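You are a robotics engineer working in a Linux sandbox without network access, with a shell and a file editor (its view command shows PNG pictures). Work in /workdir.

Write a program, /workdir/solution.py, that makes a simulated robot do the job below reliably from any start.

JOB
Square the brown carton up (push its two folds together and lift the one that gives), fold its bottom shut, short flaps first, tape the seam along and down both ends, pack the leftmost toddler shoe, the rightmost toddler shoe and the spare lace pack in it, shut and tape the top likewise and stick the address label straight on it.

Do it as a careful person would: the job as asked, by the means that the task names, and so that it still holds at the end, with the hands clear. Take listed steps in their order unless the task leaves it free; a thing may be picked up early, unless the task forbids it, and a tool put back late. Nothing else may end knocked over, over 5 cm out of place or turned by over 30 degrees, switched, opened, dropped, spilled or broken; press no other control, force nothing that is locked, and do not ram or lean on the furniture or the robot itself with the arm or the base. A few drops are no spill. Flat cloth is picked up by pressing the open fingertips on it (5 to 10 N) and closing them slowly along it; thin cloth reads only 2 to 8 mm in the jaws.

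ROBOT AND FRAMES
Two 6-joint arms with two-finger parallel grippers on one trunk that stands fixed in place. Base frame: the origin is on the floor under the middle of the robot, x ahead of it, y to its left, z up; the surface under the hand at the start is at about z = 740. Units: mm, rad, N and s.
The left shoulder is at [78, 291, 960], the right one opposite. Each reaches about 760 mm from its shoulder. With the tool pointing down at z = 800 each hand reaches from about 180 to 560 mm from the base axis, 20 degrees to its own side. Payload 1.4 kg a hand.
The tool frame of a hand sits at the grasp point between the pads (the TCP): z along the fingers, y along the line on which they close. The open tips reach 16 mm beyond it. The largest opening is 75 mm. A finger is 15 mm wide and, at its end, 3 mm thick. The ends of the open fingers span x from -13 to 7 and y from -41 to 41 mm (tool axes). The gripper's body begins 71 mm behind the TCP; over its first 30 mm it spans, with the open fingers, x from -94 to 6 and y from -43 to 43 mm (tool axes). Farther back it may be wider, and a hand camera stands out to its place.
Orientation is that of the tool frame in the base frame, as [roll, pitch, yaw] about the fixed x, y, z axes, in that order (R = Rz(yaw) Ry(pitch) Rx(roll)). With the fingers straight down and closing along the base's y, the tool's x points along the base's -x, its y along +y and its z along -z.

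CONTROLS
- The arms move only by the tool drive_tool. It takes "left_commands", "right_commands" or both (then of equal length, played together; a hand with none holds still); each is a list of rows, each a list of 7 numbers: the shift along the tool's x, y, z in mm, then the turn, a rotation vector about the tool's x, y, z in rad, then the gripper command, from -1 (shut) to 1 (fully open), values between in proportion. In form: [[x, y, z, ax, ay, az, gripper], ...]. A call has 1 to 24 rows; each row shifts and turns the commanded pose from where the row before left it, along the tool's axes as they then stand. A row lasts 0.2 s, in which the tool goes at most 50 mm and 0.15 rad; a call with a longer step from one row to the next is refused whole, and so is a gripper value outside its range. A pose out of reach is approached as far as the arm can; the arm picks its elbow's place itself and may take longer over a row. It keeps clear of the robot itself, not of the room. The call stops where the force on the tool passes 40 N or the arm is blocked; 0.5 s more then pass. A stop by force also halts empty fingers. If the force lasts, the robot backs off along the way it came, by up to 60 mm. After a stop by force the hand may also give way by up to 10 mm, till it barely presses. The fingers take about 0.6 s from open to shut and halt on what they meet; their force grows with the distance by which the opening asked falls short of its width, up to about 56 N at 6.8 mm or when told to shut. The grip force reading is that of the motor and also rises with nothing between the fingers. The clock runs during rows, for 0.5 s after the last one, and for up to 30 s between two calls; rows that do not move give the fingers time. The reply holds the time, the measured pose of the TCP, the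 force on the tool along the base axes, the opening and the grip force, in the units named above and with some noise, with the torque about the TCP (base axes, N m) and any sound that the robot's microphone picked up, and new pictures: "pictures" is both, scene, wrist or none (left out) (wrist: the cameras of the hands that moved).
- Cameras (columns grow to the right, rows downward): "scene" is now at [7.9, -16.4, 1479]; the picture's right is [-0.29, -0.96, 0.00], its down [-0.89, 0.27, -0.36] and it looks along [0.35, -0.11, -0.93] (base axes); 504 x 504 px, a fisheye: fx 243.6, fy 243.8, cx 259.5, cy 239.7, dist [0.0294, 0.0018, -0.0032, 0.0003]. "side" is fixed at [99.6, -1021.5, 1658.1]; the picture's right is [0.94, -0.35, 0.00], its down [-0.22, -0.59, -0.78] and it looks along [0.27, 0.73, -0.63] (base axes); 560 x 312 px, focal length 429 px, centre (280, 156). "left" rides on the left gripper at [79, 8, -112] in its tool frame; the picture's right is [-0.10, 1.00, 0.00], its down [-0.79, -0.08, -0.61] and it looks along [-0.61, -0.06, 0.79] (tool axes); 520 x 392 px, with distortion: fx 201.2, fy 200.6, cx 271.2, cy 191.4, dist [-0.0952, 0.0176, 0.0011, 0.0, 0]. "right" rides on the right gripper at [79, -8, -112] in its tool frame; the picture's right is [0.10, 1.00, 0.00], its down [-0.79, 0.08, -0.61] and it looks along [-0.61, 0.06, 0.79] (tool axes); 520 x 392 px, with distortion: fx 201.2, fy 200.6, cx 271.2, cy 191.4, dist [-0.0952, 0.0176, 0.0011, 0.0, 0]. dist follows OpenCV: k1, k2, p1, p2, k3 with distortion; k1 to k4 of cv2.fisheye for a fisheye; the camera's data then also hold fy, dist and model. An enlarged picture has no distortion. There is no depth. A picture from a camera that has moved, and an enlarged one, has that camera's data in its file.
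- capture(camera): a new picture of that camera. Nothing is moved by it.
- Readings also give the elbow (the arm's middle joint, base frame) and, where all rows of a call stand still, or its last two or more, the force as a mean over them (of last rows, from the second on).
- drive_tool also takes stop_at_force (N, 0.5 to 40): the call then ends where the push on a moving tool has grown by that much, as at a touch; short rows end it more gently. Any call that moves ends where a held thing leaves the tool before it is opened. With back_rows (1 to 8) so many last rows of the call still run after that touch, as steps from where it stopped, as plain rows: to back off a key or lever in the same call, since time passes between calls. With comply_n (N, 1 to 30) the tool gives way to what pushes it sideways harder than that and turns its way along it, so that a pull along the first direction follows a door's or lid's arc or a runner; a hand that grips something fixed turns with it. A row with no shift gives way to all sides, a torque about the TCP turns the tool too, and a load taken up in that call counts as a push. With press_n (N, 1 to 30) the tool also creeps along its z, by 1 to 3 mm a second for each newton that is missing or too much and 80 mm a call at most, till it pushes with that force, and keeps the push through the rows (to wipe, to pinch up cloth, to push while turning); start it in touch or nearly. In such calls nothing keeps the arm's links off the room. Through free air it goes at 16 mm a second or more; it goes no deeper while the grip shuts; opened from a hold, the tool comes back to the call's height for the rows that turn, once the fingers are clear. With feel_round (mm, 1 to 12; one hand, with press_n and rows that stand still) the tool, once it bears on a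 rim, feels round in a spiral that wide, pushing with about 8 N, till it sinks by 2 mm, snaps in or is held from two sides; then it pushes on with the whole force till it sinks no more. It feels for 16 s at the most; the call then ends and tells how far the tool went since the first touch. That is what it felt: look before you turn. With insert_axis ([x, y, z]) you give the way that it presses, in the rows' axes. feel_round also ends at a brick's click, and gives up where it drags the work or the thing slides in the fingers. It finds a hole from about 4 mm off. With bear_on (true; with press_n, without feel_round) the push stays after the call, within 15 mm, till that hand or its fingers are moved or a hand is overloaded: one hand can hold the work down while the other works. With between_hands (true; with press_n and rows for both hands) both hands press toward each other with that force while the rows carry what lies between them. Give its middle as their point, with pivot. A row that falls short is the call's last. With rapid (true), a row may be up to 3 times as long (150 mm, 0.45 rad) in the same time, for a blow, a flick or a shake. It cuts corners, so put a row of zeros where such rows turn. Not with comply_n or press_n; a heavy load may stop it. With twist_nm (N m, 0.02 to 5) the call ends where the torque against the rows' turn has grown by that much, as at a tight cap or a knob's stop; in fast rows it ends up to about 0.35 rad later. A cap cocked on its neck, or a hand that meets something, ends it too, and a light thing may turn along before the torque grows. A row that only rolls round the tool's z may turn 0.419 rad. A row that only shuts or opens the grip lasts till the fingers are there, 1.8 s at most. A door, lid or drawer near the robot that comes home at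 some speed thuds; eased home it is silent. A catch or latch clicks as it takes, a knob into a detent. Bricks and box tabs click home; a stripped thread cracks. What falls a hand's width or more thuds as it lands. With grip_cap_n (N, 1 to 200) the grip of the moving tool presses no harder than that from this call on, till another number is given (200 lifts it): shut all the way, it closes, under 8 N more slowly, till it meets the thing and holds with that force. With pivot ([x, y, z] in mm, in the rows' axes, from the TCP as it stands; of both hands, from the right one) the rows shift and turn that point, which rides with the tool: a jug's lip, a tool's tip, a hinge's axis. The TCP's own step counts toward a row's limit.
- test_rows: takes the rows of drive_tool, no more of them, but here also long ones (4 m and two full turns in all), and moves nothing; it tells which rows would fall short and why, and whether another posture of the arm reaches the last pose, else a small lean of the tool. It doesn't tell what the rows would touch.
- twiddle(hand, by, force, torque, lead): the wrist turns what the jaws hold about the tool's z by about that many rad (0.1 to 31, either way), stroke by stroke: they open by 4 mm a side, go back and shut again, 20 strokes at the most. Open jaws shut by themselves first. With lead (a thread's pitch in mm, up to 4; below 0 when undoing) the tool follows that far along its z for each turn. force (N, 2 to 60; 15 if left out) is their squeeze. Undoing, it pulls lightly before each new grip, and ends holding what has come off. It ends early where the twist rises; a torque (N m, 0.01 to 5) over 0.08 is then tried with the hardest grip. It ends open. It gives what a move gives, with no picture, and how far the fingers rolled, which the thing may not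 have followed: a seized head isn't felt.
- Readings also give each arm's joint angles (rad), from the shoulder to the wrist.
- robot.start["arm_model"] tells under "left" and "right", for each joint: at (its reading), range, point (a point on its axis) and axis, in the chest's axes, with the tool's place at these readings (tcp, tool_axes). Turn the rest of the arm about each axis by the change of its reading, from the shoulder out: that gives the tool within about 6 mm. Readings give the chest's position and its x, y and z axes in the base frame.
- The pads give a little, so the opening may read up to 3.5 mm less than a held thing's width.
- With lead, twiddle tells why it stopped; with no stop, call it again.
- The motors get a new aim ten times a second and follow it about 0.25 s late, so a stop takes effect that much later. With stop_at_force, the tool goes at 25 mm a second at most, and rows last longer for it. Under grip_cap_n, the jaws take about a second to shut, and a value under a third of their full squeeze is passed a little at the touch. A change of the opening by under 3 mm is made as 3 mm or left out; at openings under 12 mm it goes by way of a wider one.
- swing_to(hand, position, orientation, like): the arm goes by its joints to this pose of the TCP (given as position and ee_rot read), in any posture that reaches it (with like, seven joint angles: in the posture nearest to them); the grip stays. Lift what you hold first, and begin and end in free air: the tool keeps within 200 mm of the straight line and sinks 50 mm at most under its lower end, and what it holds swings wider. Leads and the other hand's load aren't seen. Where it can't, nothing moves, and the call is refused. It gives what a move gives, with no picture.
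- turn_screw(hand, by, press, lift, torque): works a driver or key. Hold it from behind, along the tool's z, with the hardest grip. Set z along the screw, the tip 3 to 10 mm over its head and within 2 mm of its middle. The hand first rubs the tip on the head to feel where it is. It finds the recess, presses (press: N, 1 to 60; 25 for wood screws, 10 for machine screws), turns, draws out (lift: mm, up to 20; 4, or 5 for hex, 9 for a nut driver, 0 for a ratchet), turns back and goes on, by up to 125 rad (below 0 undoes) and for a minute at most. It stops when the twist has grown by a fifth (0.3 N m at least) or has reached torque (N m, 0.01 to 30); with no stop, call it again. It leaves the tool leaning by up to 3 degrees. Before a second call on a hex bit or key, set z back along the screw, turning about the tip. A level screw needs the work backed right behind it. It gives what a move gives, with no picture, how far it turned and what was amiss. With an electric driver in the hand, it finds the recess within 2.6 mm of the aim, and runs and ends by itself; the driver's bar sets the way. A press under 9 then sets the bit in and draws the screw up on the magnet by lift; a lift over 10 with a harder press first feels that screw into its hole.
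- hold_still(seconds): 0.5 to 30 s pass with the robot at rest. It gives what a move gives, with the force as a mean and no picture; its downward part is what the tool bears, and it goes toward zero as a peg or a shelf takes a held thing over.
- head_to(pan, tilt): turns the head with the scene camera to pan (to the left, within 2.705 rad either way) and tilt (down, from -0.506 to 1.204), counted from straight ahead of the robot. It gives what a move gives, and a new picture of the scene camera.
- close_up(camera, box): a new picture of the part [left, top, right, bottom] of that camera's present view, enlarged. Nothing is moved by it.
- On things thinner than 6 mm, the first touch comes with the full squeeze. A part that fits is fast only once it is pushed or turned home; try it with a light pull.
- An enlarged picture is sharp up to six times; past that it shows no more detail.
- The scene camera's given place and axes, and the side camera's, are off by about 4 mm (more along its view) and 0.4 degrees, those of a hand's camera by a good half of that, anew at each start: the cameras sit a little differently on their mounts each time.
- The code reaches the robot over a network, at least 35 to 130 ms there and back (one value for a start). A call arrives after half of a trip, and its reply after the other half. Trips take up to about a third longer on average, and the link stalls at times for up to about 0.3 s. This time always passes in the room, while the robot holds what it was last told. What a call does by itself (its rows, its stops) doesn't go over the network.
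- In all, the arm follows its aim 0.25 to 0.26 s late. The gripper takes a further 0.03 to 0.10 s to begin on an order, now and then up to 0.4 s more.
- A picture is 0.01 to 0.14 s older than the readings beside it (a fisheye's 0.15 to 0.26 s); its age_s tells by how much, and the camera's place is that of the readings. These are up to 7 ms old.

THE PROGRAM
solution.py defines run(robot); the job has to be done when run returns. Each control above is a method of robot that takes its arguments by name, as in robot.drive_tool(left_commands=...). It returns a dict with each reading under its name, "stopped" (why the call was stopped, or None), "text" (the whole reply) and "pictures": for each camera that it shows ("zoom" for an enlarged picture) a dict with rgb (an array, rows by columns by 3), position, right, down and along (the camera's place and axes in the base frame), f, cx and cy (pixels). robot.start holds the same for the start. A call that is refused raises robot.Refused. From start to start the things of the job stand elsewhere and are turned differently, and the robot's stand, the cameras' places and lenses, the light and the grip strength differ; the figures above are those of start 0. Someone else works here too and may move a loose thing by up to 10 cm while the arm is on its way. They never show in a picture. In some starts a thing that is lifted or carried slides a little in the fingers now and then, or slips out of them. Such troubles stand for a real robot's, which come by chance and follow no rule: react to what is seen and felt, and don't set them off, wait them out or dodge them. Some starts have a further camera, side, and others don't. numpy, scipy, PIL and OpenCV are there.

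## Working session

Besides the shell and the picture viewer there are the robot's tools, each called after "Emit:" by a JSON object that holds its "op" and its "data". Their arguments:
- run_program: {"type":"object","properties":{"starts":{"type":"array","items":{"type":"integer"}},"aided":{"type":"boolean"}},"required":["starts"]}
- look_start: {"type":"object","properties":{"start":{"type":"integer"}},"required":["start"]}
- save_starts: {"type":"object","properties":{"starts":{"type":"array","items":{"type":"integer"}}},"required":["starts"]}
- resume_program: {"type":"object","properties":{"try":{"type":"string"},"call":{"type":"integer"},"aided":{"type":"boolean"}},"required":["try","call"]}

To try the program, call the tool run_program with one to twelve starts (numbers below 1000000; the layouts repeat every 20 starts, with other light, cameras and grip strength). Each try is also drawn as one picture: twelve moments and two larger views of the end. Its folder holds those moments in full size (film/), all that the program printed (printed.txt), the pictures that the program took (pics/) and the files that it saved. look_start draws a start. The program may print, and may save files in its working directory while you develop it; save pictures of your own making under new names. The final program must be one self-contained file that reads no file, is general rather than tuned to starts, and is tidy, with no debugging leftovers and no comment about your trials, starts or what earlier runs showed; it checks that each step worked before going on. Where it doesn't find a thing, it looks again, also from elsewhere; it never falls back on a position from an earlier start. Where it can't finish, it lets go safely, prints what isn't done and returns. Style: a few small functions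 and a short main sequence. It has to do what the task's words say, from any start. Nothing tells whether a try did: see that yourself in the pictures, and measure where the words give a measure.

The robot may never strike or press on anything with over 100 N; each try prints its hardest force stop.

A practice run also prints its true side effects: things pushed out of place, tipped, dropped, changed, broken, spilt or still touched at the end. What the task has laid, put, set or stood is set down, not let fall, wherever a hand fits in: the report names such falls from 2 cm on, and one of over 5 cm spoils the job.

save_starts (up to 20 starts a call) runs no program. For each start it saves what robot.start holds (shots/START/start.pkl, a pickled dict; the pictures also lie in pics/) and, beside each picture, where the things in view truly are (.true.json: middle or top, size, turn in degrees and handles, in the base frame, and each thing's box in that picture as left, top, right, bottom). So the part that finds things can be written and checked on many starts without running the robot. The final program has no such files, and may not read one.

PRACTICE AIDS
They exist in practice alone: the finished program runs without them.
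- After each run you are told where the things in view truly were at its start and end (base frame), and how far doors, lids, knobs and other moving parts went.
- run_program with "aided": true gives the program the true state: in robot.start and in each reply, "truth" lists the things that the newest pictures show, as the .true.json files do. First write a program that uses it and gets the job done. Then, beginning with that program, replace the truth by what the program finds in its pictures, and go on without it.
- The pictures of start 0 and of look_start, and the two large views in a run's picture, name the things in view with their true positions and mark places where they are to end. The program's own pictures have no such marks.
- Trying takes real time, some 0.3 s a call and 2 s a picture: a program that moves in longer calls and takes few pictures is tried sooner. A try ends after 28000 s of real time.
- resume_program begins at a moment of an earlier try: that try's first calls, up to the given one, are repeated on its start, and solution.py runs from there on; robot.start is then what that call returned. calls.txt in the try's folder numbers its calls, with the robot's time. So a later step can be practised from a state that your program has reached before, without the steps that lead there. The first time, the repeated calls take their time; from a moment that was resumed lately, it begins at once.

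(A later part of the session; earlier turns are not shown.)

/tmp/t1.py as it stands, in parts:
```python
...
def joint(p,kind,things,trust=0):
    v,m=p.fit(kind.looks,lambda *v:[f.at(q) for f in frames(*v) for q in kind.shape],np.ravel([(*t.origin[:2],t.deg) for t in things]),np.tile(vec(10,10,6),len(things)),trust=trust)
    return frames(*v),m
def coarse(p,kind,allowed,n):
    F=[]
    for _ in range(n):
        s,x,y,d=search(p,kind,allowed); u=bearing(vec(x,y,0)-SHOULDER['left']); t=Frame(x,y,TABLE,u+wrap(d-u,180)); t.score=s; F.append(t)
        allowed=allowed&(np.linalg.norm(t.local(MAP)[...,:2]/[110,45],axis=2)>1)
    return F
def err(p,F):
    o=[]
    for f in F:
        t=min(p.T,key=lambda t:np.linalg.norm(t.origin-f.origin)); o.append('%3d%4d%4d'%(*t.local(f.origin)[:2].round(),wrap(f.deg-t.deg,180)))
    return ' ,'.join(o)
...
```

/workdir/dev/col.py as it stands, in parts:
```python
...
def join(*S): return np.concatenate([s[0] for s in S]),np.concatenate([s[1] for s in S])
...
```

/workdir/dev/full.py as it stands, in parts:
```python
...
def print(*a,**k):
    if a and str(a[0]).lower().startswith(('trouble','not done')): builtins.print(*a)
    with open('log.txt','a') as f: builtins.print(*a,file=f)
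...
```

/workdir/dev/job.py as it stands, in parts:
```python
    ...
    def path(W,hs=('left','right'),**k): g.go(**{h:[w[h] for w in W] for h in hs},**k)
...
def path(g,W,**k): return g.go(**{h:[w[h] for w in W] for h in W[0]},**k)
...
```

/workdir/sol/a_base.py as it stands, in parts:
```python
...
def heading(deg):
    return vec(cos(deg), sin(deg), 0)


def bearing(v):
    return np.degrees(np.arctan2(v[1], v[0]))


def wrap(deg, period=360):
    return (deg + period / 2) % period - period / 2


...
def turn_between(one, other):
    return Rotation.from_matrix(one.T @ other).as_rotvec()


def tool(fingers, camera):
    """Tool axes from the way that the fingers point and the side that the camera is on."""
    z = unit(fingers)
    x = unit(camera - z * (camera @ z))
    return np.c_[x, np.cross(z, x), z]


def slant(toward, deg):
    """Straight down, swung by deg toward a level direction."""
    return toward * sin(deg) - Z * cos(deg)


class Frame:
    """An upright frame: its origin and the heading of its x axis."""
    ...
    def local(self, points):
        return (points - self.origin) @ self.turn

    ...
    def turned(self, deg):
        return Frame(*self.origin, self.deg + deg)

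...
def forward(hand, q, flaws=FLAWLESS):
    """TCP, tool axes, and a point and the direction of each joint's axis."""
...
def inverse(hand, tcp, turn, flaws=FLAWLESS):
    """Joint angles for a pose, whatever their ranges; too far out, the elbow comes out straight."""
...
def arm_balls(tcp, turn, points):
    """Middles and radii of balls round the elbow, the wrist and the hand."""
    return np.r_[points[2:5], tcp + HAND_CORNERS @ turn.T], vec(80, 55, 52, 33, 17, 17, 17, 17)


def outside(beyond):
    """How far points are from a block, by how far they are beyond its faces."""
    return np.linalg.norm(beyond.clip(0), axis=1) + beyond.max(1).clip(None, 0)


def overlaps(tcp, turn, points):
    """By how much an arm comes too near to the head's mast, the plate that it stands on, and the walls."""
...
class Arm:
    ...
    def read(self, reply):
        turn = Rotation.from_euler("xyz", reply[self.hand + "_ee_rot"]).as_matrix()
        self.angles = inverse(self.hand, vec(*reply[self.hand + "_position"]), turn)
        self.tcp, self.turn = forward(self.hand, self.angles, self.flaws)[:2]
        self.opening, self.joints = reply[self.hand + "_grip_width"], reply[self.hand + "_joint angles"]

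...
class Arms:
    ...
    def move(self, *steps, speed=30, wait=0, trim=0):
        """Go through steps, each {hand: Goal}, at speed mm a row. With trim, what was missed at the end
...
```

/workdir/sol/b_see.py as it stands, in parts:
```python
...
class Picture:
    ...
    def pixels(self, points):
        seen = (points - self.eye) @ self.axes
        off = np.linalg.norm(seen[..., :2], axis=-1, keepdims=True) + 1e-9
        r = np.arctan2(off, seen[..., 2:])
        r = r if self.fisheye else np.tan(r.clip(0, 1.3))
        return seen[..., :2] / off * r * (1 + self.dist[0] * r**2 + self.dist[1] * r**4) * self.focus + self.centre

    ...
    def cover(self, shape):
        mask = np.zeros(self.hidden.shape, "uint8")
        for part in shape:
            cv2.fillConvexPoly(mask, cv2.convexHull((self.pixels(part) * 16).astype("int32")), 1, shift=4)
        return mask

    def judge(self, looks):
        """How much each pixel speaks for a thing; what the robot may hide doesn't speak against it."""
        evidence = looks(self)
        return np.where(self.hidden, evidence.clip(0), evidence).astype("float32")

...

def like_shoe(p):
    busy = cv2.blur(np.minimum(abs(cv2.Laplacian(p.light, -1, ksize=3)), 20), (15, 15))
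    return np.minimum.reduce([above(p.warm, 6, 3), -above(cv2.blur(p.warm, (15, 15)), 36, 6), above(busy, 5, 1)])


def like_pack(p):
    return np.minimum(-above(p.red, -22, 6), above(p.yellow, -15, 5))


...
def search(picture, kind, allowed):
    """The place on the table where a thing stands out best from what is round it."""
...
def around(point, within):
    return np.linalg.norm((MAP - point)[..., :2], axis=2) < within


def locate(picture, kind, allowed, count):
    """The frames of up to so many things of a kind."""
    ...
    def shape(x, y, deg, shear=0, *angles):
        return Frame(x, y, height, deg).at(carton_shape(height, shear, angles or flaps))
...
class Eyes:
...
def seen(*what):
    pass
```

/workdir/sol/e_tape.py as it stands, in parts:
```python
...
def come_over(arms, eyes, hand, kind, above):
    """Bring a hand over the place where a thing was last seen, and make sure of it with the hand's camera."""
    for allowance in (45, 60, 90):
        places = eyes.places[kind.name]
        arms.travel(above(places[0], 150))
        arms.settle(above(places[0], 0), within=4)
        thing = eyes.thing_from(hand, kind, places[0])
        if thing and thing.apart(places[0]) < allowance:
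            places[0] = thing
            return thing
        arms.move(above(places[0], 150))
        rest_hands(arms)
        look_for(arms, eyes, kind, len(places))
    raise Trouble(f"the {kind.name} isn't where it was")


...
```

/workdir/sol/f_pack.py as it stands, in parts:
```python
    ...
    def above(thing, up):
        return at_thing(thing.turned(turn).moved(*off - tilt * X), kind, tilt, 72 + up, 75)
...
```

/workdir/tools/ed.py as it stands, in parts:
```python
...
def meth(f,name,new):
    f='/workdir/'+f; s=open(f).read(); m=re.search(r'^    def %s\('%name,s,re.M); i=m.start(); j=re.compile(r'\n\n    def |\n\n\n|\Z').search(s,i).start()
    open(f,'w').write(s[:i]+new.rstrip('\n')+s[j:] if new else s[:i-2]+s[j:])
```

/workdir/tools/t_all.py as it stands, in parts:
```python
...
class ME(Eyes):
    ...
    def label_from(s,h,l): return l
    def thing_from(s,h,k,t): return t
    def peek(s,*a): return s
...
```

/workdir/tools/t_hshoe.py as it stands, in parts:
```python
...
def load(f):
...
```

```bash
cd /workdir; for k in 149 152; do echo "--- $k"; grep -v '^#' runs/101_start$k/log.txt | sed -n '/== 11/,$p' | cut -c1-170 | head -48; done
```

```text
--- 149
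== 11turn_on_bottom: call 314 t569
   box (354,-168,792,-53) th88  ERR [7. 4.] 0
   l shoe err [  6.  -3. -17.] 
   z shoe err [  4. -14. -18.] 
   z shoe err [ -1.  -4. -10.]  q1.05/0.65
   ! 330 the left forearm leant on something, up to 28 N stopped in row 8 (left hand): the arm was blocked; the commanded pose is now the measured one
Trouble: stopped in row 8 (left hand): the arm was blocked; the commanded pose is now the measured one
    > (354,-168,792,-53) th88 bb90
   ! 334 the left forearm leant on something, up to 11 N stopped in row 5 (left hand): the arm was blocked; the commanded pose is now the measured one
   ! 337 the left forearm leant on something, up to 13 N
   ! 338 the left forearm leant on something, up to 11 N
   box (354,-168,792,-53) th88  ERR [6. 4.] -0
   l shoe err [ -5. -42. -50.] 
   z shoe err [  5. -14. -18.] 
   ! 354 the left forearm leant on something, up to 9 N
   l shoe err [  0. -39. -52.] 
   z shoe err [  7. -18. -20.]  q1.08/0.63
   l shoe err [  2. -38. -53.] 
   z shoe err [  4. -13. -17.] 
   z shoe err [ -1.  -4. -10.] 
Trouble: the shoe isn't where it was
    > (354,-168,792,-53) th88 
   box (354,-168,792,-53) th88  ERR [7. 4.] 0
   l shoe err [  5. -36. -53.] 
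   z shoe err [  4. -13. -16.] 
   z shoe err [ -1.  -4. -10.] 
   l shoe err [  0. -41. -51.] 
   l shoe err [ -0. -23. -33.] 
   z shoe err [ -4.   4. -20.]  q1.09/0.62
   l shoe err [-20.  20.   3.] 
   z shoe err [ -3.   4. -19.]  q1.08/0.62
   l shoe err [-22.  23.   3.] 
   z shoe err [ -2.   4. -18.]  q1.07/0.62
   ! 420 stopped in row 2 (left hand): the force on the tool passed its limit at 55 N (the readings are from after the stop); the commanded pose is now the mea
Trouble: stopped in row 2 (left hand): the force on the tool passed its limit at 55 N (the readings are from after the stop); the commanded pose is now the measured one
    > (416,-186,810,-42) th88 bb90 fb90 lb91 rb90
   box (409,-193,793,-43) th88  ERR [6. 3.] 0
   l shoe err [ 30. -30. -36.]  q1.00/0.00
   z shoe err [-18.   4. -20.]  q1.08/0.62
   z shoe err [25. -7. -9.]  q0.78/0.64
   l shoe err [-25. -24. -38.]  q1.00/0.00
   z shoe err [ -6.   6. -15.] 
   z shoe err [14. -5. -6.]  q0.64/0.69
   l shoe err [ 93. -28. -37.]  q1.00/0.00
   z shoe err [  0.   3. -16.]  q0.58/0.73
Trouble: the shoe isn't where it was
    > (431,-167,793,-42) th88 
TROUBLE the shoe isn't where it was
--- 152
== 11turn_on_bottom: call 335 t605
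   l shoe err [ 3.  1. -6.] 
   l shoe err [  3.  -2. -15.] 
   z shoe err [ 11.  -5. -15.]  q1.11/0.60
   l shoe err [ -7. -31. -37.] 
   z shoe err [ -2.  -0. -28.]  q1.11/0.64
   l shoe err [-32.  23. -18.] 
   z shoe err [ -2.  -0. -28.]  q1.11/0.64
   l shoe err [ 17.  24. -37.] 
   z shoe err [ 13.  -5. -15.]  q1.12/0.59
Trouble: the shoe isn't where it was
    > (375,-137,792,-51) th88 
   l shoe err [-15. -31. -34.] 
   z shoe err [ 12.  -5. -15.]  q1.12/0.60
   l shoe err [-17. -31. -34.] 
   z shoe err [ 17.  -5. -18.]  q1.11/0.58
   l shoe err [-17. -33. -36.] 
   z shoe err [ 11.  -7. -15.]  q1.12/0.60
Trouble: the shoe isn't where it was
    > (375,-137,792,-51) th88 
   box (375,-137,792,-51) th88 
   l shoe err [-14. -30. -34.] 
   z shoe err [ 18.  -6. -19.]  q1.10/0.58
   l shoe err [-15. -32. -36.] 
   z shoe err [ 16.  -6. -15.]  q1.11/0.59
   l shoe err [-12. -31. -35.] 
   z shoe err [-60. -10. -49.]  q1.11/0.53
Trouble: the shoe isn't where it was
    > (375,-137,792,-51) th88 
   l shoe err [-23. -23. -33.] 
   z shoe err [-46. -14. -51.]  q1.11/0.55
   l shoe err [-37. -20. -29.] 
   z shoe err [ 29.  -7. -19.]  q1.11/0.55
   l shoe err [-16. -26. -33.] 
Trouble: the left hand missed the shoe
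    > (374,-137,792,-52) th87 bb90 rb90
TROUBLE the left hand missed the shoe
    > (375,-137,792,-51) th88 
```

```bash
cd /workdir; ls runs/101_start149/d_*shoe.pkl runs/101_start152/d_*shoe.pkl | xargs -n1 basename | cut -c3-5 | tr '\n' ' '; python3 tools/t_hshoe.py '101_start149/d_32?_shoe.pkl' '101_start149/d_34?_shoe.pkl' '101_start152/d_35?_shoe.pkl'
```

```text
004 319 328 348 351 355 358 362 365 379 382 386 389 392 401 406 409 414 417 437 440 444 447 452 455 004 340 349 353 362 367 370 374 377 382 385 399 402 406 409 413 416 431 434 438 441 445 448 462 465 470 473 477 
```

View /workdir/v/a.png

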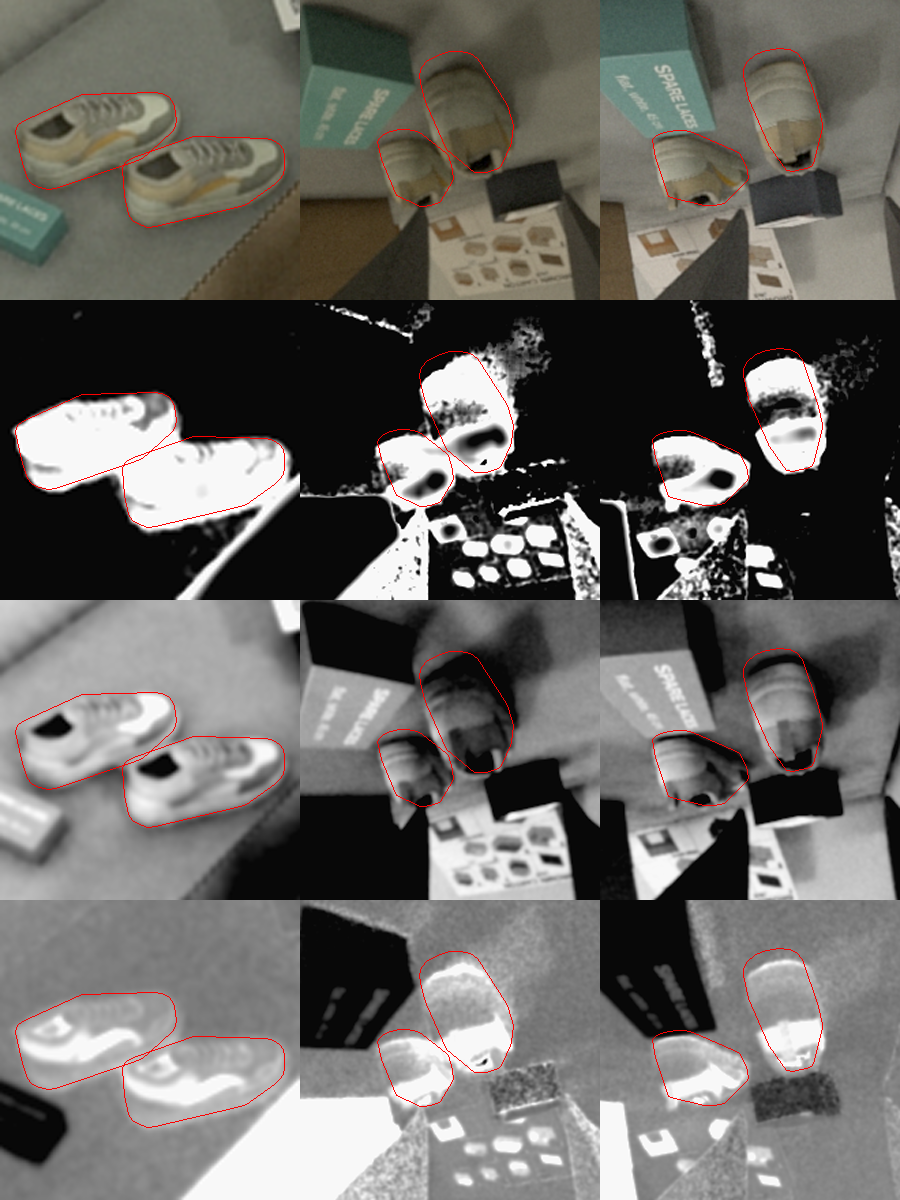

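```bash
cd /workdir; cat > /tmp/t2.py <<'E'
exec(open('/tmp/t1.py').read().split('done=set()')[0])
rng=np.random.default_rng(0)
def looks(p): return cv2.morphologyEx(np.float32(SHOE.looks(p) * ~p.hidden), cv2.MORPH_CLOSE, np.ones((13, 13)))
for f in sorted(glob.glob('/workdir/runs/09[7-9]*/d_*_shoe.pkl')+glob.glob('/workdir/runs/10*/d_*_shoe.pkl')):
    n=int(os.path.basename(f)[2:5])
    if n<10 or n>415 : continue
    p=load(f)
    if not p.T: continue
    if p.head:
        al=around(vec(450,-20,TABLE),500); n=len(p.T); A=locate(p,SHOE,al,n); C=coarse(p,SHOE,al,n); J,m=joint(p,SHOE,C,5); K,m2=joint(p,SHOE,A,5) if A else ([],0)
        print(f[14:-9],'H old',err(p,A),'| coarse',err(p,C),'| cj',err(p,J),'%.2f'%m,'| oj',err(p,K),'%.2f'%m2,flush=True)
    else:
        o=[]
        for _ in range(3):
            P=[Frame(*t.at(vec(-2,-4,0)+rng.normal(0,3,3)*[1,1,0]),t.deg-3+rng.normal(0,2)) for t in sorted(p.T,key=lambda t:-t.origin[1])]
            by=NIL
            for _ in range(2):
                by,m=p.fit(looks,lambda *by:[t.at(q)+by for t in P for q in SHOE.shape],by*[1,1,0],vec(12,12,4),trust=12)
            o.append(err(p,[Frame(*P[0].origin+by,P[0].deg)])+' z%3d %.2f'%(by[2],m))
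        d=p.d; print(f[14:-9],'W',' |'.join(o),'  old',err(p,[Frame(*d['F'])]))
E
time python3 /tmp/t2.py
```

```text
097_start108/d_345 W   3  -5  -2 z  3 0.77 |  0  -4  -2 z  7 0.76 | -4  -3   0 z  8 0.78   old  38 -59  16
097_start108/d_362 W  -2  -8  -4 z  3 0.84 | -2  -7  -3 z  3 0.84 | -3  -7  -2 z  4 0.84   old   5  -5  -4
097_start108/d_366 W  -4   0   0 z 10 0.78 | -6  -1  -1 z 13 0.80 | -3   0   0 z 10 0.78   old   5  -6 -11
100_start109/d_319 W   4  -3  -5 z  7 0.75 |  3  -2  -4 z  9 0.74 |  5  -1   0 z  6 0.75   old  15  -1   7
100_start109/d_322 W   1  -2  -5 z  4 0.52 |  1  -1  -5 z  4 0.53 |  1   0   0 z  6 0.52   old  29  -7 -21
100_start109/d_326 W   6  -1  -5 z  5 0.41 |  3   2  -1 z  5 0.42 |  5   0  -4 z  4 0.40   old 281  10 -22
100_start113/d_330 W   9  -1  -5 z  4 0.68 |  2  -2  -2 z 11 0.67 |  6  -1   0 z  6 0.68   old   2 -40  62
100_start113/d_346 W   3  -3  -3 z  4 0.70 |  4  -3  -2 z  4 0.70 |  4  -4  -5 z  2 0.66   old   6  -1   2
100_start140/d_316 W  -1  -8  -7 z  7 0.71 | -3  -7  -5 z 11 0.74 |  0  -5  -3 z 13 0.73   old  18 -40  58
100_start140/d_333 W  -4  -7  -3 z 11 0.76 | -4  -5   0 z 11 0.79 | -3  -9  -5 z 11 0.75   old   3  -3   5
100_start146/d_338 W  -6   3   0 z  8 0.72 |-11   2  -1 z 11 0.71 | -5   4   1 z  7 0.72   old  -8 -24  42
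100_start146/d_356 W  -7   2   3 z  5 0.72 | -8  -1  -1 z  7 0.71 | -9  -2  -3 z  7 0.71   old  -3   3   6
101_start142/d_331 W -15  -4  -5 z 19 0.70 |-15  -3  -5 z 11 0.69 |  0   2   2 z  7 0.72   old  -2  -3  -3
101_start142/d_349 W  -8  -1  -1 z 16 0.81 | -4   1   1 z 10 0.80 | -5  -2  -3 z 13 0.78   old  -1   2   3
101_start142/d_352 H old  -2  -3   0 | coarse  -5  -6  -1 | cj  -2  -4   0 0.80 | oj  -2  -3   0 0.81
101_start142/d_356 W  -2  -3  -3 z  6 0.80 | -5  -1   0 z 10 0.83 | -3  -2  -3 z  8 0.80   old  -5  -1   0
101_start149/d_319 W  -4   0   0 z 12 0.72 |-13  -1  -5 z 15 0.69 |  2  -2  -1 z  9 0.73   old   5  -5 -17
101_start149/d_328 H old   0 -14 -17 , -2  -4  -9 | coarse   1   6 -14 , -1 -11   3 | cj   1  -6  -6 ,  0  -6  -1 0.84 | oj   0  -9 -10 ,  2  -7  -3 0.84
101_start149/d_348 W -16   4 -10 z 17 0.73 |-15   4  -3 z 14 0.73 |-21   5  -1 z 18 0.75   old -35 -24 -49
101_start149/d_351 H old   0 -14 -18 ,  0  -4  -7 | coarse   1   6 -14 , -1  -7  13 | cj   1  -6  -5 ,  0  -6  -1 0.84 | oj   0  -8  -9 ,  2  -7  -3 0.84
101_start149/d_355 W -15   3  -3 z 16 0.75 |-14   4  -3 z 15 0.74 | -9   3  -2 z 12 0.73   old -31 -25 -51
101_start149/d_358 H old   0 -19 -20 , -2  -3  -7 | coarse   1   6 -14 , -1 -11   3 | cj   0  -6  -7 ,  0  -5  -1 0.84 | oj   0  -9 -11 ,  1  -6  -6 0.83
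101_start149/d_362 W  -6   5   1 z 13 0.74 |-10   3  -1 z 14 0.73 |-15   3  -4 z 16 0.74   old -29 -25 -52
101_start149/d_365 H old   0 -14 -17 , -2  -4 -10 | coarse   1   6 -14 , -1 -11   3 | cj   1  -6  -5 ,  0  -6  -1 0.84 | oj   1  -9  -9 ,  1  -7  -6 0.83
101_start149/d_379 W -13   5  -4 z 16 0.73 |-13   2  -2 z 15 0.73 |-11   3  -3 z 13 0.72   old -26 -26 -52
101_start149/d_382 H old   1 -14 -15 , -2  -4 -10 | coarse   1   6 -14 , -2 -15  -7 | cj   0  -6  -7 ,  0  -6  -3 0.84 | oj   1  -9  -9 ,  1  -7  -6 0.83
101_start149/d_386 W -12   2  -2 z 17 0.75 | -9   3   0 z 12 0.74 |-15   2  -2 z 17 0.73   old -32 -26 -50
101_start149/d_389 H old   0  -9  -7 , -1  -6  -9 | coarse   1   6 -14 , -2 -19  -7 | cj   0  -7  -8 ,  0  -7  -5 0.84 | oj   1  -6  -6 ,  0  -7  -5 0.84
101_start149/d_392 W  -2   1  -3 z 10 0.70 | -7   1  -4 z 13 0.74 | -1   0  -4 z  8 0.71   old -13 -19 -33
101_start149/d_401 H old   2  -5 -19 , -3  -4  -5 | coarse  -9  -3 -25 , -5  -9   4 | cj  -8   0 -22 , -1  -5   0 0.81 | oj  -8   0 -22 ,  0  -5  -3 0.81
101_start149/d_406 W   4  -3  -2 z  6 0.76 | 14  -8  -4 z  9 0.76 | 13 -18   0 z 18 0.76   old  21 -20   2
101_start149/d_409 H old   2  -5 -19 , -3  -4  -7 | coarse  -9  -3 -25 , -4  -5   4 | cj  -7  -1 -21 ,  0  -4  -1 0.80 | oj  -8  -1 -19 , -2  -5  -4 0.80
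101_start149/d_414 W  10 -11  -4 z 11 0.76 | 14 -15  -2 z 16 0.77 |  8 -14  -3 z 16 0.76   old  23 -21   3
101_start150/d_330 W   3  -7  -6 z 13 0.71 |  4  -5  -4 z 11 0.70 |  4  -7  -2 z 14 0.70   old   4  -7  -3
101_start150/d_347 W  -1  -6  -3 z 13 0.75 | -3  -6  -3 z 17 0.76 | -2  -5  -2 z 16 0.77   old   3  -1   8
101_start152/d_340 W  -7   2  -2 z  9 0.70 | -4   0  -6 z  5 0.68 |-12   1  -2 z 11 0.69   old   3   0  -6
101_start152/d_349 H old  -1  -4  -2 ,  0  -3  -6 | coarse  -8 -13   7 ,  0   5 -25 | cj  -1  -4  -3 ,  1  -4  -9 0.84 | oj  -1  -4  -2 ,  0  -3  -6 0.85
101_start152/d_353 W  -1   3  -2 z  7 0.72 | -7   3   0 z 11 0.73 |  0   2  -3 z  7 0.73   old   2  -3 -14
101_start152/d_362 H old  -2  -3  -6 , 10  -8 -14 | coarse  -8 -13   7 , -5  -1 -26 | cj  -1  -4  -2 ,  2  -1 -16 0.80 | oj  -1  -4  -2 ,  4  -4 -14 0.80
101_start152/d_367 W  -8   2  -4 z 10 0.74 |-13   2  -2 z 13 0.76 | -6   1  -3 z  8 0.75   old -24 -20 -36
101_start152/d_370 H old  -3  -4  -4 ,  2  -1 -27 | coarse  -8 -13   7 , -6  -4 -36 | cj  -1  -5  -2 ,  0   1 -28 0.82 | oj  -1  -4  -2 , -1   1 -27 0.82
101_start152/d_374 W  -6  -7   1 z  2 0.71 | -5  -3  -3 z  4 0.73 |-14  -5   0 z  2 0.70   old  24 -32 -17
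101_start152/d_377 H old  -3  -4  -4 ,  2  -1 -28 | coarse  -8 -13   7 , -6  -4 -36 | cj  -2  -4  -2 ,  0   1 -28 0.82 | oj  -1  -4  -2 ,  0   0 -27 0.82
101_start152/d_382 W  -1 -10  -6 z  2 0.71 | -2  -4  -1 z  2 0.72 | -3   3  -4 z  3 0.72   old -29  -9 -36
101_start152/d_385 H old  -3  -4  -4 , 12  -8 -15 | coarse  -8 -13   7 , -5  -1 -26 | cj  -1  -5  -1 ,  1   1 -17 0.80 | oj  -2  -5  -3 ,  3  -2 -12 0.80
101_start152/d_399 W -15   2  -4 z 13 0.76 |-16   2  -1 z 14 0.77 | -9   3   0 z 10 0.78   old -30 -17 -34
101_start152/d_402 H old  -2  -3  -5 , 10  -8 -15 | coarse  -8 -13   7 , -5  -1 -26 | cj  -1  -5  -1 ,  3  -1 -16 0.80 | oj  -1  -4  -2 ,  4  -4 -15 0.80
101_start152/d_406 W -13   3   0 z 11 0.76 |-17   3  -2 z 16 0.76 |-16   3  -6 z 15 0.76   old -31 -16 -34
101_start152/d_409 H old  -3  -4  -4 , 14 -10 -17 | coarse  -8 -13   7 , -5  -1 -26 | cj  -1  -4  -1 ,  1   0 -17 0.80 | oj  -2  -5  -3 ,  4  -3 -16 0.80
101_start152/d_413 W -17   1  -5 z 15 0.75 |-16   2  -4 z 14 0.76 |-15  -1  -7 z 13 0.74   old -33 -17 -35
101_start153/d_348 W   0  -5  -3 z  6 0.78 |  2  -6  -4 z 10 0.75 | -1  -6  -5 z 12 0.76   old   3  -4   1
101_start153/d_366 W   2  -7  -5 z  2 0.69 |  0  -5  -1 z  6 0.74 |  1  -4   0 z  6 0.75   old   1  -4   0
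101_start166/d_344 W  -1   2  -1 z  5 0.74 |  2   0  -3 z  7 0.73 |-15   1  -5 z  5 0.73   old  -4   0  -1
101_start166/d_362 W  -8  -2   0 z  7 0.76 | -6  -2  -4 z  4 0.77 | -5  -2   0 z  4 0.76   old  -6  -4  -6
real	0m11.622s
user	0m11.720s
sys	0m0.092s
```

```bash
cd /workdir; python3 tools/t_hshoe.py '101_start149/d_401_shoe.pkl' '101_start152/d_349_shoe.pkl' '101_start152/d_362_shoe.pkl' '101_start152/d_370_shoe.pkl'; python3 -c "
from PIL import Image; im=Image.open('/workdir/v/a.png'); im.crop((0,0,1200,600)).save('/workdir/v/a.png')"
```

```text
(no output)
```

View /workdir/v/a.png

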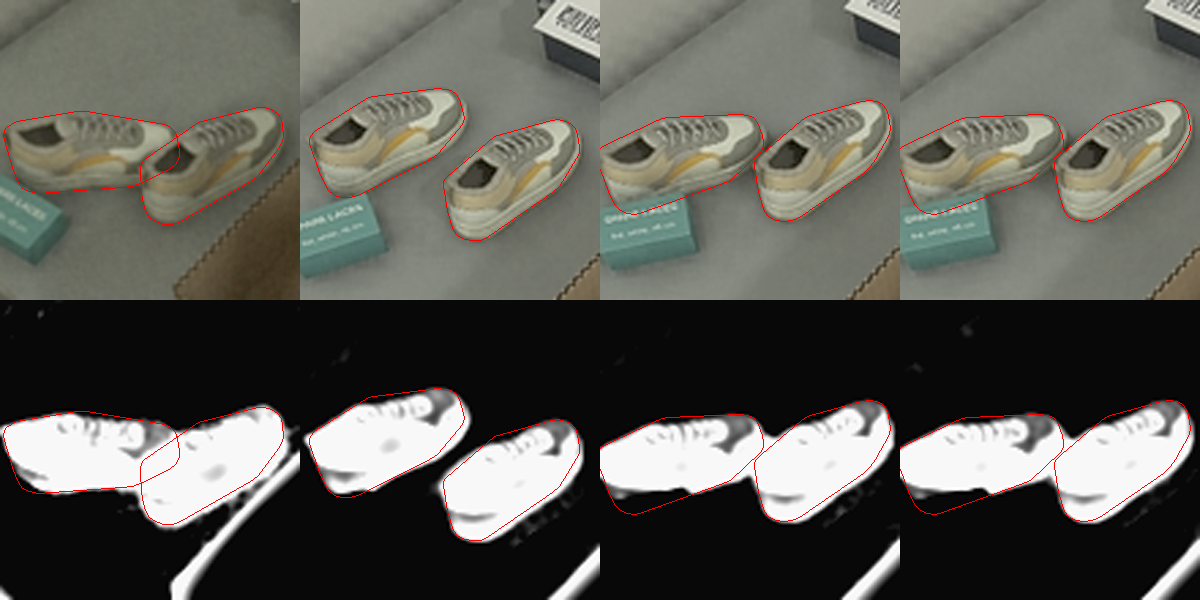

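```bash
cd /workdir; cat > /tmp/t2.py <<'E'
exec(open('/tmp/t1.py').read().split('done=set()')[0])
rng=np.random.default_rng(0)
def like2(p): return np.maximum(like_shoe(p), cv2.dilate(like_pack(p), np.ones((9, 9))).clip(None, 0))
K2=SHOE._replace(looks=like2)
R={}
for f in sorted(glob.glob('/workdir/runs/09[7-9]*/d_*_shoe.pkl')+glob.glob('/workdir/runs/10*/d_*_shoe.pkl')):
    n=int(os.path.basename(f)[2:5])
    if n<10 or n>415 : continue
    p=load(f)
    if not p.T: continue
    if p.head:
        al=around(vec(450,-20,TABLE),500); n=len(p.T); C=coarse(p,K2,al,n); J,m=joint(p,K2,C,5);J2,m=joint(p,K2,J,0)
        print(f[14:-9],'H coarse',err(p,C),'| cj',err(p,J),'|',err(p,J2),'%.2f'%m,flush=True)
    else:
        for _ in range(3):
            P=[Frame(*t.at(vec(-2,-4,0)+rng.normal(0,3,3)*[1,1,0]),t.deg-3+rng.normal(0,2)) for t in sorted(p.T,key=lambda t:-t.origin[1])]
            t=max(p.T,key=lambda t:t.origin[1])
            oth=cv2.dilate(p.cover([o.at(q) for o in P[1:] for q in SHOE.shape]),np.ones((15,15)))
            def looks(p): return cv2.morphologyEx(np.float32(SHOE.looks(p) * ~p.hidden), cv2.MORPH_CLOSE, np.ones((13, 13)))*(1-oth)
            for name,steps,tr,mv in(('a',(12,12,4,0),12,0),('b',(12,12,2,0),12,0),('c',(8,8,2,0),20,0),('d',(12,12,2,1),12,0),('e',(12,12,0,0),12,0),('b30',(12,12,2,0),12,30),('b60',(12,12,2,0),12,60)):
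                pl=vec(*P[0].origin+mv*heading(rng.uniform(0,360)),P[0].deg)
                for _ in range(2):
                    pl[2]=TABLE; pl,m=p.fit(looks,lambda *at:[Frame(*at).at(q) for q in SHOE.shape],pl,vec(*steps),trust=tr)
                R.setdefault(name,[]).append((*t.local(pl[:3]),wrap(pl[3]-t.deg,180),m))
for k,v in R.items():
    v=np.array(v); g=v[:,4]>.5; print(k,'ok %.2f'%g.mean(),'mean',v[g].mean(0),'sd',v[g].std(0),'max',abs(v[g]).max(0),np.percentile(v[:,4],[0,5,10,50])*100)
E
time python3 /tmp/t2.py
```

```text
101_start142/d_352 H coarse  -5  -6  -1 | cj  -2  -4   0 |  -2  -3   0 0.81
101_start149/d_328 H coarse   1   6 -14 , -1 -11   3 | cj  -1  -6  -5 ,  0  -6  -2 |  -1  -6  -5 ,  0  -6  -2 0.84
101_start149/d_351 H coarse   1   6 -14 , -1  -7  13 | cj  -1  -6  -5 ,  2  -5   0 |   0  -6  -4 ,  0  -6  -3 0.84
101_start149/d_358 H coarse   1   6 -14 , -1 -11   3 | cj  -1  -6  -5 ,  0  -6  -1 |  -1  -6  -5 ,  0  -6  -3 0.84
101_start149/d_365 H coarse   1   6 -14 , -1 -11   3 | cj  -1  -6  -4 ,  0  -6  -1 |   0  -6  -5 ,  0  -6  -2 0.84
101_start149/d_382 H coarse   1   6 -14 , -2 -15  -7 | cj  -1  -7  -7 ,  0  -6  -3 |   0  -6  -5 ,  0  -6  -3 0.84
101_start149/d_389 H coarse   1   6 -14 , -2 -19  -7 | cj   0  -7  -7 ,  0  -6  -4 |   0  -6  -5 ,  0  -6  -4 0.84
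101_start149/d_401 H coarse  -5  -9   4 , -9  -3 -25 | cj  -1  -5   0 , -8   0 -21 |  -1  -5   0 , -8   0 -21 0.81
101_start149/d_409 H coarse  -4  -5   4 , -9   1 -25 | cj   0  -5  -1 , -8  -1 -20 |   0  -5  -1 , -8  -1 -20 0.80
101_start152/d_349 H coarse  -8 -13   7 ,  0   5 -25 | cj  -2  -4  -2 ,  0  -4  -7 |  -2  -4  -4 ,  0  -4  -4 0.86
101_start152/d_362 H coarse  -8 -13   7 , -3   7 -15 | cj   0  -4   0 ,  1  -5  -7 |  -2  -4  -3 ,  0  -5  -4 0.85
101_start152/d_370 H coarse  -8 -13   7 , -5  -1 -36 | cj  -2  -4  -2 , -2  -2 -28 |  -1  -4  -2 , -2   0 -26 0.83
101_start152/d_377 H coarse  -8 -13   7 , -3   7 -15 | cj  -2  -5  -1 ,  1  -6  -7 |  -2  -4  -1 ,  0  -5  -5 0.85
101_start152/d_385 H coarse  -8 -13   7 , -3   7 -15 | cj  -2  -4  -1 , -1  -4  -5 |  -2  -4  -1 ,  0  -4  -5 0.85
101_start152/d_402 H coarse  -8 -13   7 , -2  -2 -26 | cj  -1  -5  -1 ,  0  -8 -11 |  -2  -4  -4 ,  1  -5  -7 0.85
101_start152/d_409 H coarse  -8 -13   7 , -3   7 -15 | cj  -2  -4  -1 ,  0  -4  -5 |  -2  -4  -1 ,  0  -4  -5 0.85
a ok 0.97 mean [-2.  -0.7  6.9 -2.8  0.7] sd [5.8 3.7 2.9 2.  0. ] max [20.9 10.8 15.2 10.5  0.8] [42.1 62.5 70.3 75.1]
b ok 0.97 mean [ 1.  -0.2  2.7 -2.8  0.7] sd [8.5 4.6 1.3 2.  0. ] max [29.1 18.7  6.5 10.5  0.8] [42.2 62.4 68.2 73.1]
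c ok 0.97 mean [ 2.6 -0.8  2.1 -2.8  0.7] sd [6.3 3.6 0.9 2.  0. ] max [17.6  8.9  4.5 10.5  0.8] [31.8 62.4 67.5 72.8]
d ok 0.97 mean [ 1.1 -0.2  2.8 -2.3  0.7] sd [8.2 4.5 1.3 1.8 0. ] max [25.1 16.3  6.2  6.7  0.8] [42.3 64.9 68.4 74.1]
e ok 0.97 mean [ 3.   0.   0.  -2.8  0.7] sd [9.8 5.3 0.  2.  0. ] max [32.2 22.7  0.  10.5  0.8] [41.9 61.4 66.6 71.9]
b30 ok 0.97 mean [ 1.  -0.1  2.7 -2.8  0.7] sd [9.9 5.  1.3 2.  0. ] max [38.2 17.7  6.6 10.5  0.8] [42.  64.  68.1 73.1]
b60 ok 0.91 mean [ 2.1 -0.3  2.6 -2.8  0.7] sd [13.7  5.1  1.3  1.9  0. ] max [98.  21.   6.  10.5  0.8] [ 0.  33.2 62.6 72.9]
real	0m38.919s
user	0m38.981s
sys	0m0.084s
```

```bash
cd /workdir; tools/e <<'E'
meth(B,'fit','''    def fit(self, looks, shape, start, steps, trust=0, besides=()):
        """Vary a shape's numbers till it covers what looks like the thing; tell them, and how well it does.
        A step away from the start has to gain more than `trust` pixels. What lies in `besides` doesn't count."""
        evidence, free = self.judge(looks) * (1 - cv2.dilate(self.cover(besides), np.ones((7, 7)))), np.zeros(len(start))

        def loss(free):
            return trust * free @ free - np.vdot(evidence, self.cover(shape(*start + free * steps)))
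        for size in (1, -0.5, 0.2):
            simplex = np.r_[[free], free + size * np.eye(len(free))]
            free = minimize(loss, free, method="Nelder-Mead", options={"initial_simplex": simplex, "xatol": 0.03, "fatol": 50}).x
        mask = self.cover(shape(*start + free * steps))
        inside, rim = evidence[mask > 0], evidence[cv2.dilate(mask, np.ones((21, 21))) > mask]
        return start + free * steps, inside.clip(0).sum() / (abs(inside).sum() + rim.clip(0).sum() + 0.1 * mask.sum() + 1)
''')
fn(B,'like_shoe','''def like_shoe(p):
    """The lace pack may hide a part of it."""
    busy = cv2.blur(np.minimum(abs(cv2.Laplacian(p.light, -1, ksize=3)), 20), (15, 15))
    shoe = np.minimum.reduce([above(p.warm, 6, 3), -above(cv2.blur(p.warm, (15, 15)), 36, 6), above(busy, 5, 1)])
    return np.maximum(shoe, cv2.dilate(like_pack(p), np.ones((9, 9))).clip(None, 0))
''')
fn(B,'locate','''def placed(kind, *things):
    return [thing.at(part) for thing in things for part in kind.shape]


def locate(picture, kind, allowed, count):
    """The frames of up to so many things of a kind."""
    rough, found = {}, []
    for _ in range(count):
        score, x, y, deg = search(picture, kind, allowed)
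        usual = -100 if kind is FLAT else bearing(vec(x, y, 0) - SHOULDER["left"])
        thing = Frame(x, y, TABLE, usual + wrap(deg - usual, kind.period))
        rough[thing], allowed = score, allowed & (np.linalg.norm(thing.local(MAP)[..., :2] / [110, 45], axis=2) > 1)
    for thing, score in list(rough.items()):
        del rough[thing]
        fits = [picture.fit(kind.looks, lambda x, y, deg: placed(kind, Frame(x, y, TABLE, deg)), vec(*thing.origin[:2], thing.deg + turn),
                            vec(10, 10, 6), besides=placed(kind, *rough, *found)) for turn in ((-20, 0, 20) if kind is SHOE else [0])]
        (x, y, deg), match = max(fits, key=lambda fit: fit[1])
        thing = Frame(x, y, TABLE, deg)
        shown = min(np.average(picture.judge(kind.looks) > 0, weights=picture.cover([p]) + 1e-9) for p in placed(kind, thing))
        seen(kind.name, picture, thing, score, match * (shown > 0.33))
        if score * match > 0.38 and shown > 0.33:
            found.append(thing)
    return found
''')
meth(B,'thing_from','''    def thing_from(self, hand, kind):
        """The frame of the leftmost thing of a kind as a hand that is close to it sees it, or None.
        A shoe is seen end on, so the head's view tells better how it is turned."""
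        def looks(p):
            return cv2.morphologyEx(np.float32(kind.looks(p) * ~p.hidden), cv2.MORPH_CLOSE, np.ones((13, 13)))
        thing, *others = self.places[kind.name]
        picture, place = self.peek(hand, thing.origin), vec(*thing.origin, thing.deg)
        for _ in range(2):
            place[2] = TABLE
            place, match = picture.fit(looks, lambda *at: placed(kind, Frame(*at)), place, vec(10, 10, 3.5, 4 * (kind is not SHOE)),
                                       trust=12, besides=placed(kind, *others))
        place[2] = TABLE + np.clip((place[2] - TABLE) / 2, 0, 8 * (hand == "left"))
        seen(kind.name, picture, Frame(*place), 1, match)
        return Frame(*place) if match > 0.5 else None
''')
sub(T,"eyes.thing_from(hand, kind, places[0])","eyes.thing_from(hand, kind)")
sub('tools/t_all.py',"def thing_from(s,h,k,t): return t","def thing_from(s,h,k): return s.places[k.name][0]")
E
cat > /tmp/t2.py <<'E'
exec(open('/tmp/t1.py').read().split('done=set()')[0])
rng=np.random.default_rng(0); W=[]; Hd=[]
for f in sorted(glob.glob('/workdir/runs/09[3-9]*/d_*_shoe.pkl')+glob.glob('/workdir/runs/10*/d_*_shoe.pkl')):
    n=int(os.path.basename(f)[2:5])
    if n>415 : continue
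    p=load(f)
    if not p.T: continue
    if p.head:
        A=locate(p,SHOE,around(vec(450,-20,TABLE),500),len(p.T)); e=err(p,A); v=[abs(int(x)) for x in e.replace(',','').split()]
        if len(A)<len(p.T) or max(v)>7: print(f[14:-9],len(A),e)
    else:
      for _ in range(3):
        P=[Frame(*t.at(vec(-2,-4,0)+rng.normal(0,3,3)*[1,1,0]),t.deg-3+rng.normal(0,2)) for t in sorted(p.T,key=lambda t:-t.origin[1])]; t=max(p.T,key=lambda t:t.origin[1])
        e=Eyes.__new__(Eyes); e.places={'shoe':P}; e.peek=lambda *a:p; F=e.thing_from('left',SHOE)
        if F: W.append((*t.local(F.origin),wrap(F.deg-t.deg)))
        else: print(f[14:-9],'none')
W=np.array(W); print(W.mean(0),W.std(0),abs(W).max(0))
E
time python3 /tmp/t2.py
```

```text
lint done
093_start22/d_327 2   6 -27 -45 , 22  -4 -19
093_start22/d_346 1 520  70   9
093_start23/d_306 0 Traceback (most recent call last):
  File "/tmp/t2.py", line 9, in <module>
    A=locate(p,SHOE,around(vec(450,-20,TABLE),500),len(p.T)); e=err(p,A); v=[abs(int(x)) for x in e.replace(',','').split()]
                                                                                 ~~~^^^
ValueError: invalid literal for int() with base 10: '516-627'

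real	0m2.013s
user	0m2.143s
sys	0m0.064s
```

```bash
cd /workdir; sed -i "s/if n>415 : continue/if n>415 or n>10 and '093_' in f: continue/" /tmp/t2.py; time python3 /tmp/t2.py; grep -v '^#' runs/101_start153/log.txt | sed -n '/== 13/,$p' | cut -c1-250 | head -14;  grep -n 'short by\|fell short' runs/101_start1{52,42,66,50,49}/log.txt | cut -c1-260
```

```text
097_start113/d_004 2  -3  -4  -2 , 54 103  21
099_start120/d_004 2  -3  -6  -2 , -2  -8  -4
100_start109/d_326 none
100_start109/d_326 none
100_start109/d_326 none
100_start113/d_004 2  -4  -5  -2 , 53 102  21
101_start149/d_401 2  -1  -5  -2 ,-11   0 -21
101_start149/d_409 2   0  -5  -3 ,-12  -2 -19
101_start152/d_370 2  -4  -4  -5 , -4   0 -27
[-0.6 -1.6  3.2 -2.9] [4.9 3.6 1.4 2.3] [13.8 13.   6.6 10.5]
== 13pack: call 379 t702
   box (375,-35,792,-49) th88 rb90
   l lace pack err [-12.   1.   2.] 
   ! 385 left hand out of reach, approached as far as the arm can: row 3 (row 3: the arm would meet the robot's body; short by 8.0 mm and 0.017 rad)
Trouble: the left hand missed the lace pack
    > (375,-35,792,-49) th88 bb90 fb90 rb90
   ! 391 left hand out of reach, approached as far as the arm can: row 15 (row 15: joint 4 at its end (1 is at the shoulder); short by 9.0 mm and 0.105 rad)
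   l lace pack err [-15.   1.   2.] 
   ! 401 left hand out of reach, approached as far as the arm can: row 4 (row 4: the arm would meet the robot's body; short by 9.0 mm and 0.017 rad)
Trouble: the left hand missed the lace pack
    > (375,-35,792,-49) th88 bb90 fb90 lb90 rb90
   ! 408 left hand out of reach, approached as far as the arm can: row 14 (row 14: joint 4 at its end (1 is at the shoulder); short by 10.0 mm and 0.087 rad)
   l lace pack err [-16.   1.   2.] 
   ! 418 left hand out of reach, approached as far as the arm can: row 3 (row 3: the arm would meet the robot's body; short by 5.0 mm and 0.0 rad)
runs/101_start152/log.txt:59:   ! 197 right hand out of reach, approached as far as the arm can: row 6 (row 6: the arm would meet the robot's body; short by 7.0 mm and 0.0 rad)
runs/101_start152/log.txt:60:   ! 198 right hand out of reach, approached as far as the arm can: row 1 (row 1: the arm would meet the robot's body; short by 5.0 mm and 0.017 rad)
runs/101_start152/log.txt:62:   ! 201 right hand out of reach, approached as far as the arm can: row 1 (row 1: the arm would meet the robot's body; short by 9.0 mm and 0.017 rad)
runs/101_start152/log.txt:63:   ! 202 right hand out of reach, approached as far as the arm can: row 1 (row 1: the arm would meet the robot's body; short by 4.0 mm and 0.0 rad)
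runs/101_start152/log.txt:66:   ! 215 right hand out of reach, approached as far as the arm can: row 7 (row 7: joint 4 at its end (1 is at the shoulder); short by 12.0 mm and 0.14 rad)
runs/101_start142/log.txt:177:   ! 463 left hand out of reach, approached as far as the arm can: row 9 (row 9: the arm would meet the robot's body; short by 4.0 mm and 0.052 rad)
runs/101_start142/log.txt:305:   ! 675 right hand out of reach, approached as far as the arm can: row 7 (row 7: the arm would meet the robot's body; short by 7.0 mm and 0.0 rad)
real	0m16.901s
user	0m16.923s
sys	0m0.148s
```

```bash
cd /workdir; cat > solution.py <<'E'
import sys; sys.path.insert(0,'/workdir/dev')
from harness import *
def run(robot):
    arms=Arms(robot); rng=np.random.default_rng(1); out=[]; A=arms.left
    arms.move({'left':Goal(vec(300,300,1000),tool(-Z,-X),75)}); arms.move({'right':REST['right']})
    p0,r0=forward('left',A.told)[:2]
    while len(out)<400:
        p=vec(rng.uniform(120,290),rng.uniform(150,520),745); R=tool(slant(heading(rng.uniform(-180,180)),rng.uniform(0,80)),heading(rng.uniform(-180,180)))
        Q=[inverse('left',p+u*Z,R) for u in(0,120,240)]
        if not all((q>LOW+.05).all() and (q<HIGH-.05).all() for q in Q) or overlaps(*forward('left',Q[0])[:3])[1]<=0 or overlaps(*forward('left',Q[2])[:3]).any(): continue
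        jaw=rng.choice([-1,1,.3]); P=[forward('left',A.told+(Q[2]-A.told)*t)[:2] for t in np.linspace(0,1,7)]+[(p,R)]
        rows=[[*(a[1].T@(b[0]-a[0])),*turn_between(a[1],b[1]),jaw] for a,b in zip(P,P[1:])]
        try: t=robot.test_rows(left_commands=np.array(rows).tolist())['text']
        except robot.Refused as e: t='REF '+str(e)
        out.append((p,R,jaw,t))
        if len(out)<4: print(t[:400])
    pickle.dump(out,open('probe.pkl','wb'))
E
```

```text
(no output)
```

Emit:
{"op": "run_program", "data": {"starts": [13], "aided": true}}

```text
start 13: the program ran to its end; ended at 34 s after 403 calls; force stops 0; side effects: none; picture: runs/102_start13/film.png
truly, at the start (base frame, mm): brown carton middle [396.0, 23.0, 742.0], turned -75.0 degrees; toddler shoe middle [363.0, 347.0, 771.0], turned -113.0 degrees; brown carton inside top [353.0, 11.0, 828.0], turned -75.0 degrees; toddler shoe middle [344.0, 223.0, 771.0], turned -93.0 degrees; spare lace pack middle [221.0, 252.0, 754.0], turned 59.0 degrees; address label middle [562.0, 134.0, 815.0], turned -97.0 degrees; brown carton left bottom flap middle [300.0, 33.0, 749.0], turned to 0.0 degrees (shut 90.0, open 0.0); brown carton front bottom flap middle [305.0, -2.0, 742.0], turned to 0.0 degrees (shut 90.0, open 0.0); brown carton left wall middle [387.0, 57.0, 749.0], turned to 2.0 degrees (shut 90.0, open 0.0); brown carton back bottom flap middle [349.0, -166.0, 752.0], turned to 0.0 degrees (shut 90.0, open 0.0); brown carton back wall middle [440.0, -142.0, 752.0], turned to 178.0 degrees (shut 90.0, open 0.0); brown carton left top flap middle [474.0, 80.0, 749.0], turned to 0.0 degrees (shut 90.0, open 0.0); brown carton front top flap middle [487.0, 47.0, 742.0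], turned to 0.0 degrees (shut 90.0, open 0.0); brown carton back top flap middle [530.0, -118.0, 752.0], turned to 0.0 degrees (shut 90.0, open 0.0); label feeder middle [588.0, 131.0, 777.0], turned -97.0 degrees
truly, at the end (base frame, mm): brown carton middle [396.0, 23.0, 742.0], turned -75.0 degrees; toddler shoe middle [363.0, 347.0, 771.0], turned -113.0 degrees; brown carton inside top [353.0, 11.0, 828.0], turned -75.0 degrees; toddler shoe middle [344.0, 223.0, 771.0], turned -93.0 degrees; spare lace pack middle [221.0, 252.0, 754.0], turned 59.0 degrees; address label middle [562.0, 134.0, 815.0], turned -97.0 degrees; brown carton left wall middle [387.0, 57.0, 749.0], turned to 2.0 degrees (shut 90.0, open 0.0); brown carton left bottom flap middle [300.0, 33.0, 749.0], turned to 0.0 degrees (shut 90.0, open 0.0); brown carton left top flap middle [474.0, 80.0, 749.0], turned to 0.0 degrees (shut 90.0, open 0.0); shoe wipe middle [378.0, -657.0, 747.0], its own corners [[369.0, -652.0, 749.0], [375.0, -662.0, 744.0], [388.0, -664.0, 746.0], [385.0, -656.0, 741.0]], 49% lying open; brown carton front bottom flap middle [305.0, -2.0, 742.0], turned to 0.0 degrees (shut 90.0, open 0.0); label feeder middle [588.0, 131.0, 777.0], turned -97.0 degrees; brown carton front top flap middle [487.0, 47.0, 742.0], turned to 0.0 degrees (shut 90.0, open 0.0); red tape gun middle [488.0, -441.0, 769.0], turned 75.0 degrees
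truly, parts that move: brown carton left bottom flap turns from 90 (shut) to 0 (open) degrees: 0 at the start, 0 to 0 on the way, 0 at the end; brown carton front bottom flap turns from 90 (shut) to 0 (open) degrees: 0 at the start, 0 to 0 on the way, 0 at the end; brown carton left wall turns from 90 (shut) to 0 (open) degrees: 2 at the start, 2 to 2 on the way, 2 at the end; brown carton back bottom flap turns from 90 (shut) to 0 (open) degrees: 0 at the start, 0 to 0 on the way, 0 at the end; brown carton back wall turns from 90 (shut) to 0 (open) degrees: 178 at the start, 178 to 178 on the way, 178 at the end; brown carton left top flap turns from 90 (shut) to 0 (open) degrees: 0 at the start, 0 to 0 on the way, 0 at the end; brown carton front top flap turns from 90 (shut) to 0 (open) degrees: 0 at the start, 0 to 0 on the way, 0 at the end; brown carton back top flap turns from 90 (shut) to 0 (open) degrees: 0 at the start, 0 to 0 on the way, 0 at the end
left hand would fall short: row 7 (row 7: the arm would meet the robot's body; short by 23.0 mm and 0.0 rad; no clear posture reaches the last pose from here; it does with the tool turned by [-0.14, 0.209, -0.052] rad about the base axes)
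left hand would fall short: row 7 (row 7: the arm would meet the robot's body; short by 82.0 mm and 0.0 rad; no clear posture reaches the last pose from here; it does with the tool turned by [0.227, 0.471, -0.087] rad about the base axes)
left hand would fall short: row 7 (row 7: the arm would meet the robot's body; short by 164.0 mm and 0.0 rad; another posture of the arm reaches the last pose)
```

```bash
cd /workdir; cat > /tmp/t3.py <<'E'
import sys; sys.path.insert(0,'/workdir/dev')
from harness import *
O=pickle.load(open('/workdir/runs/102_start13/probe.pkl','rb')); D=[]; free=[]
for p,R,jaw,t in O:
    m=re.search(r"short: row 7 \(row 7: the arm would meet the robot's body; short by ([\d.]+) mm and 0.0 rad",t)
    if m: D.append((p+Z*float(m[1]),R,jaw))
    elif 'short' not in t: free.append((p,R,jaw))
print(len(D),len(free),len(O))
def gaps(p,R):
    b,r=arm_balls(*forward('left',inverse('left',p,R))[:3]); return outside(np.c_[b[:,0],abs(b[:,1]),b[:,2]]-PLATE_CORNER)-r
if __name__=='__main__':
  G=np.array([gaps(p,R) for p,R,j in D]); i=G.argmin(1); g=G.min(1)
  for k in sorted(set(i)): print(k,(i==k).sum(),np.percentile(g[i==k],[0,10,50,90,100]))
  print('free',np.percentile([gaps(p,R).min() for p,R,j in free],[0,10,50,90,100]))
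E
python3 /tmp/t3.py
```

```text
337 47 400
1 1 [-9. -9. -9. -9. -9.]
2 3 [-27.3 -26.4 -23.  -18.9 -17.9]
3 140 [-33.2 -27.5 -19.8  27.5 142.5]
4 42 [-20.5   3.7  38.8 118.3 131. ]
5 41 [ -3.1   5.4  27.8  74.5 122.7]
6 59 [ 11.8  28.1  82.3 124.  149.8]
7 51 [-11.1  22.6  82.6 114.9 159. ]
free [-28.9 -20.5  -9.3  -1.7  -0.1]
```

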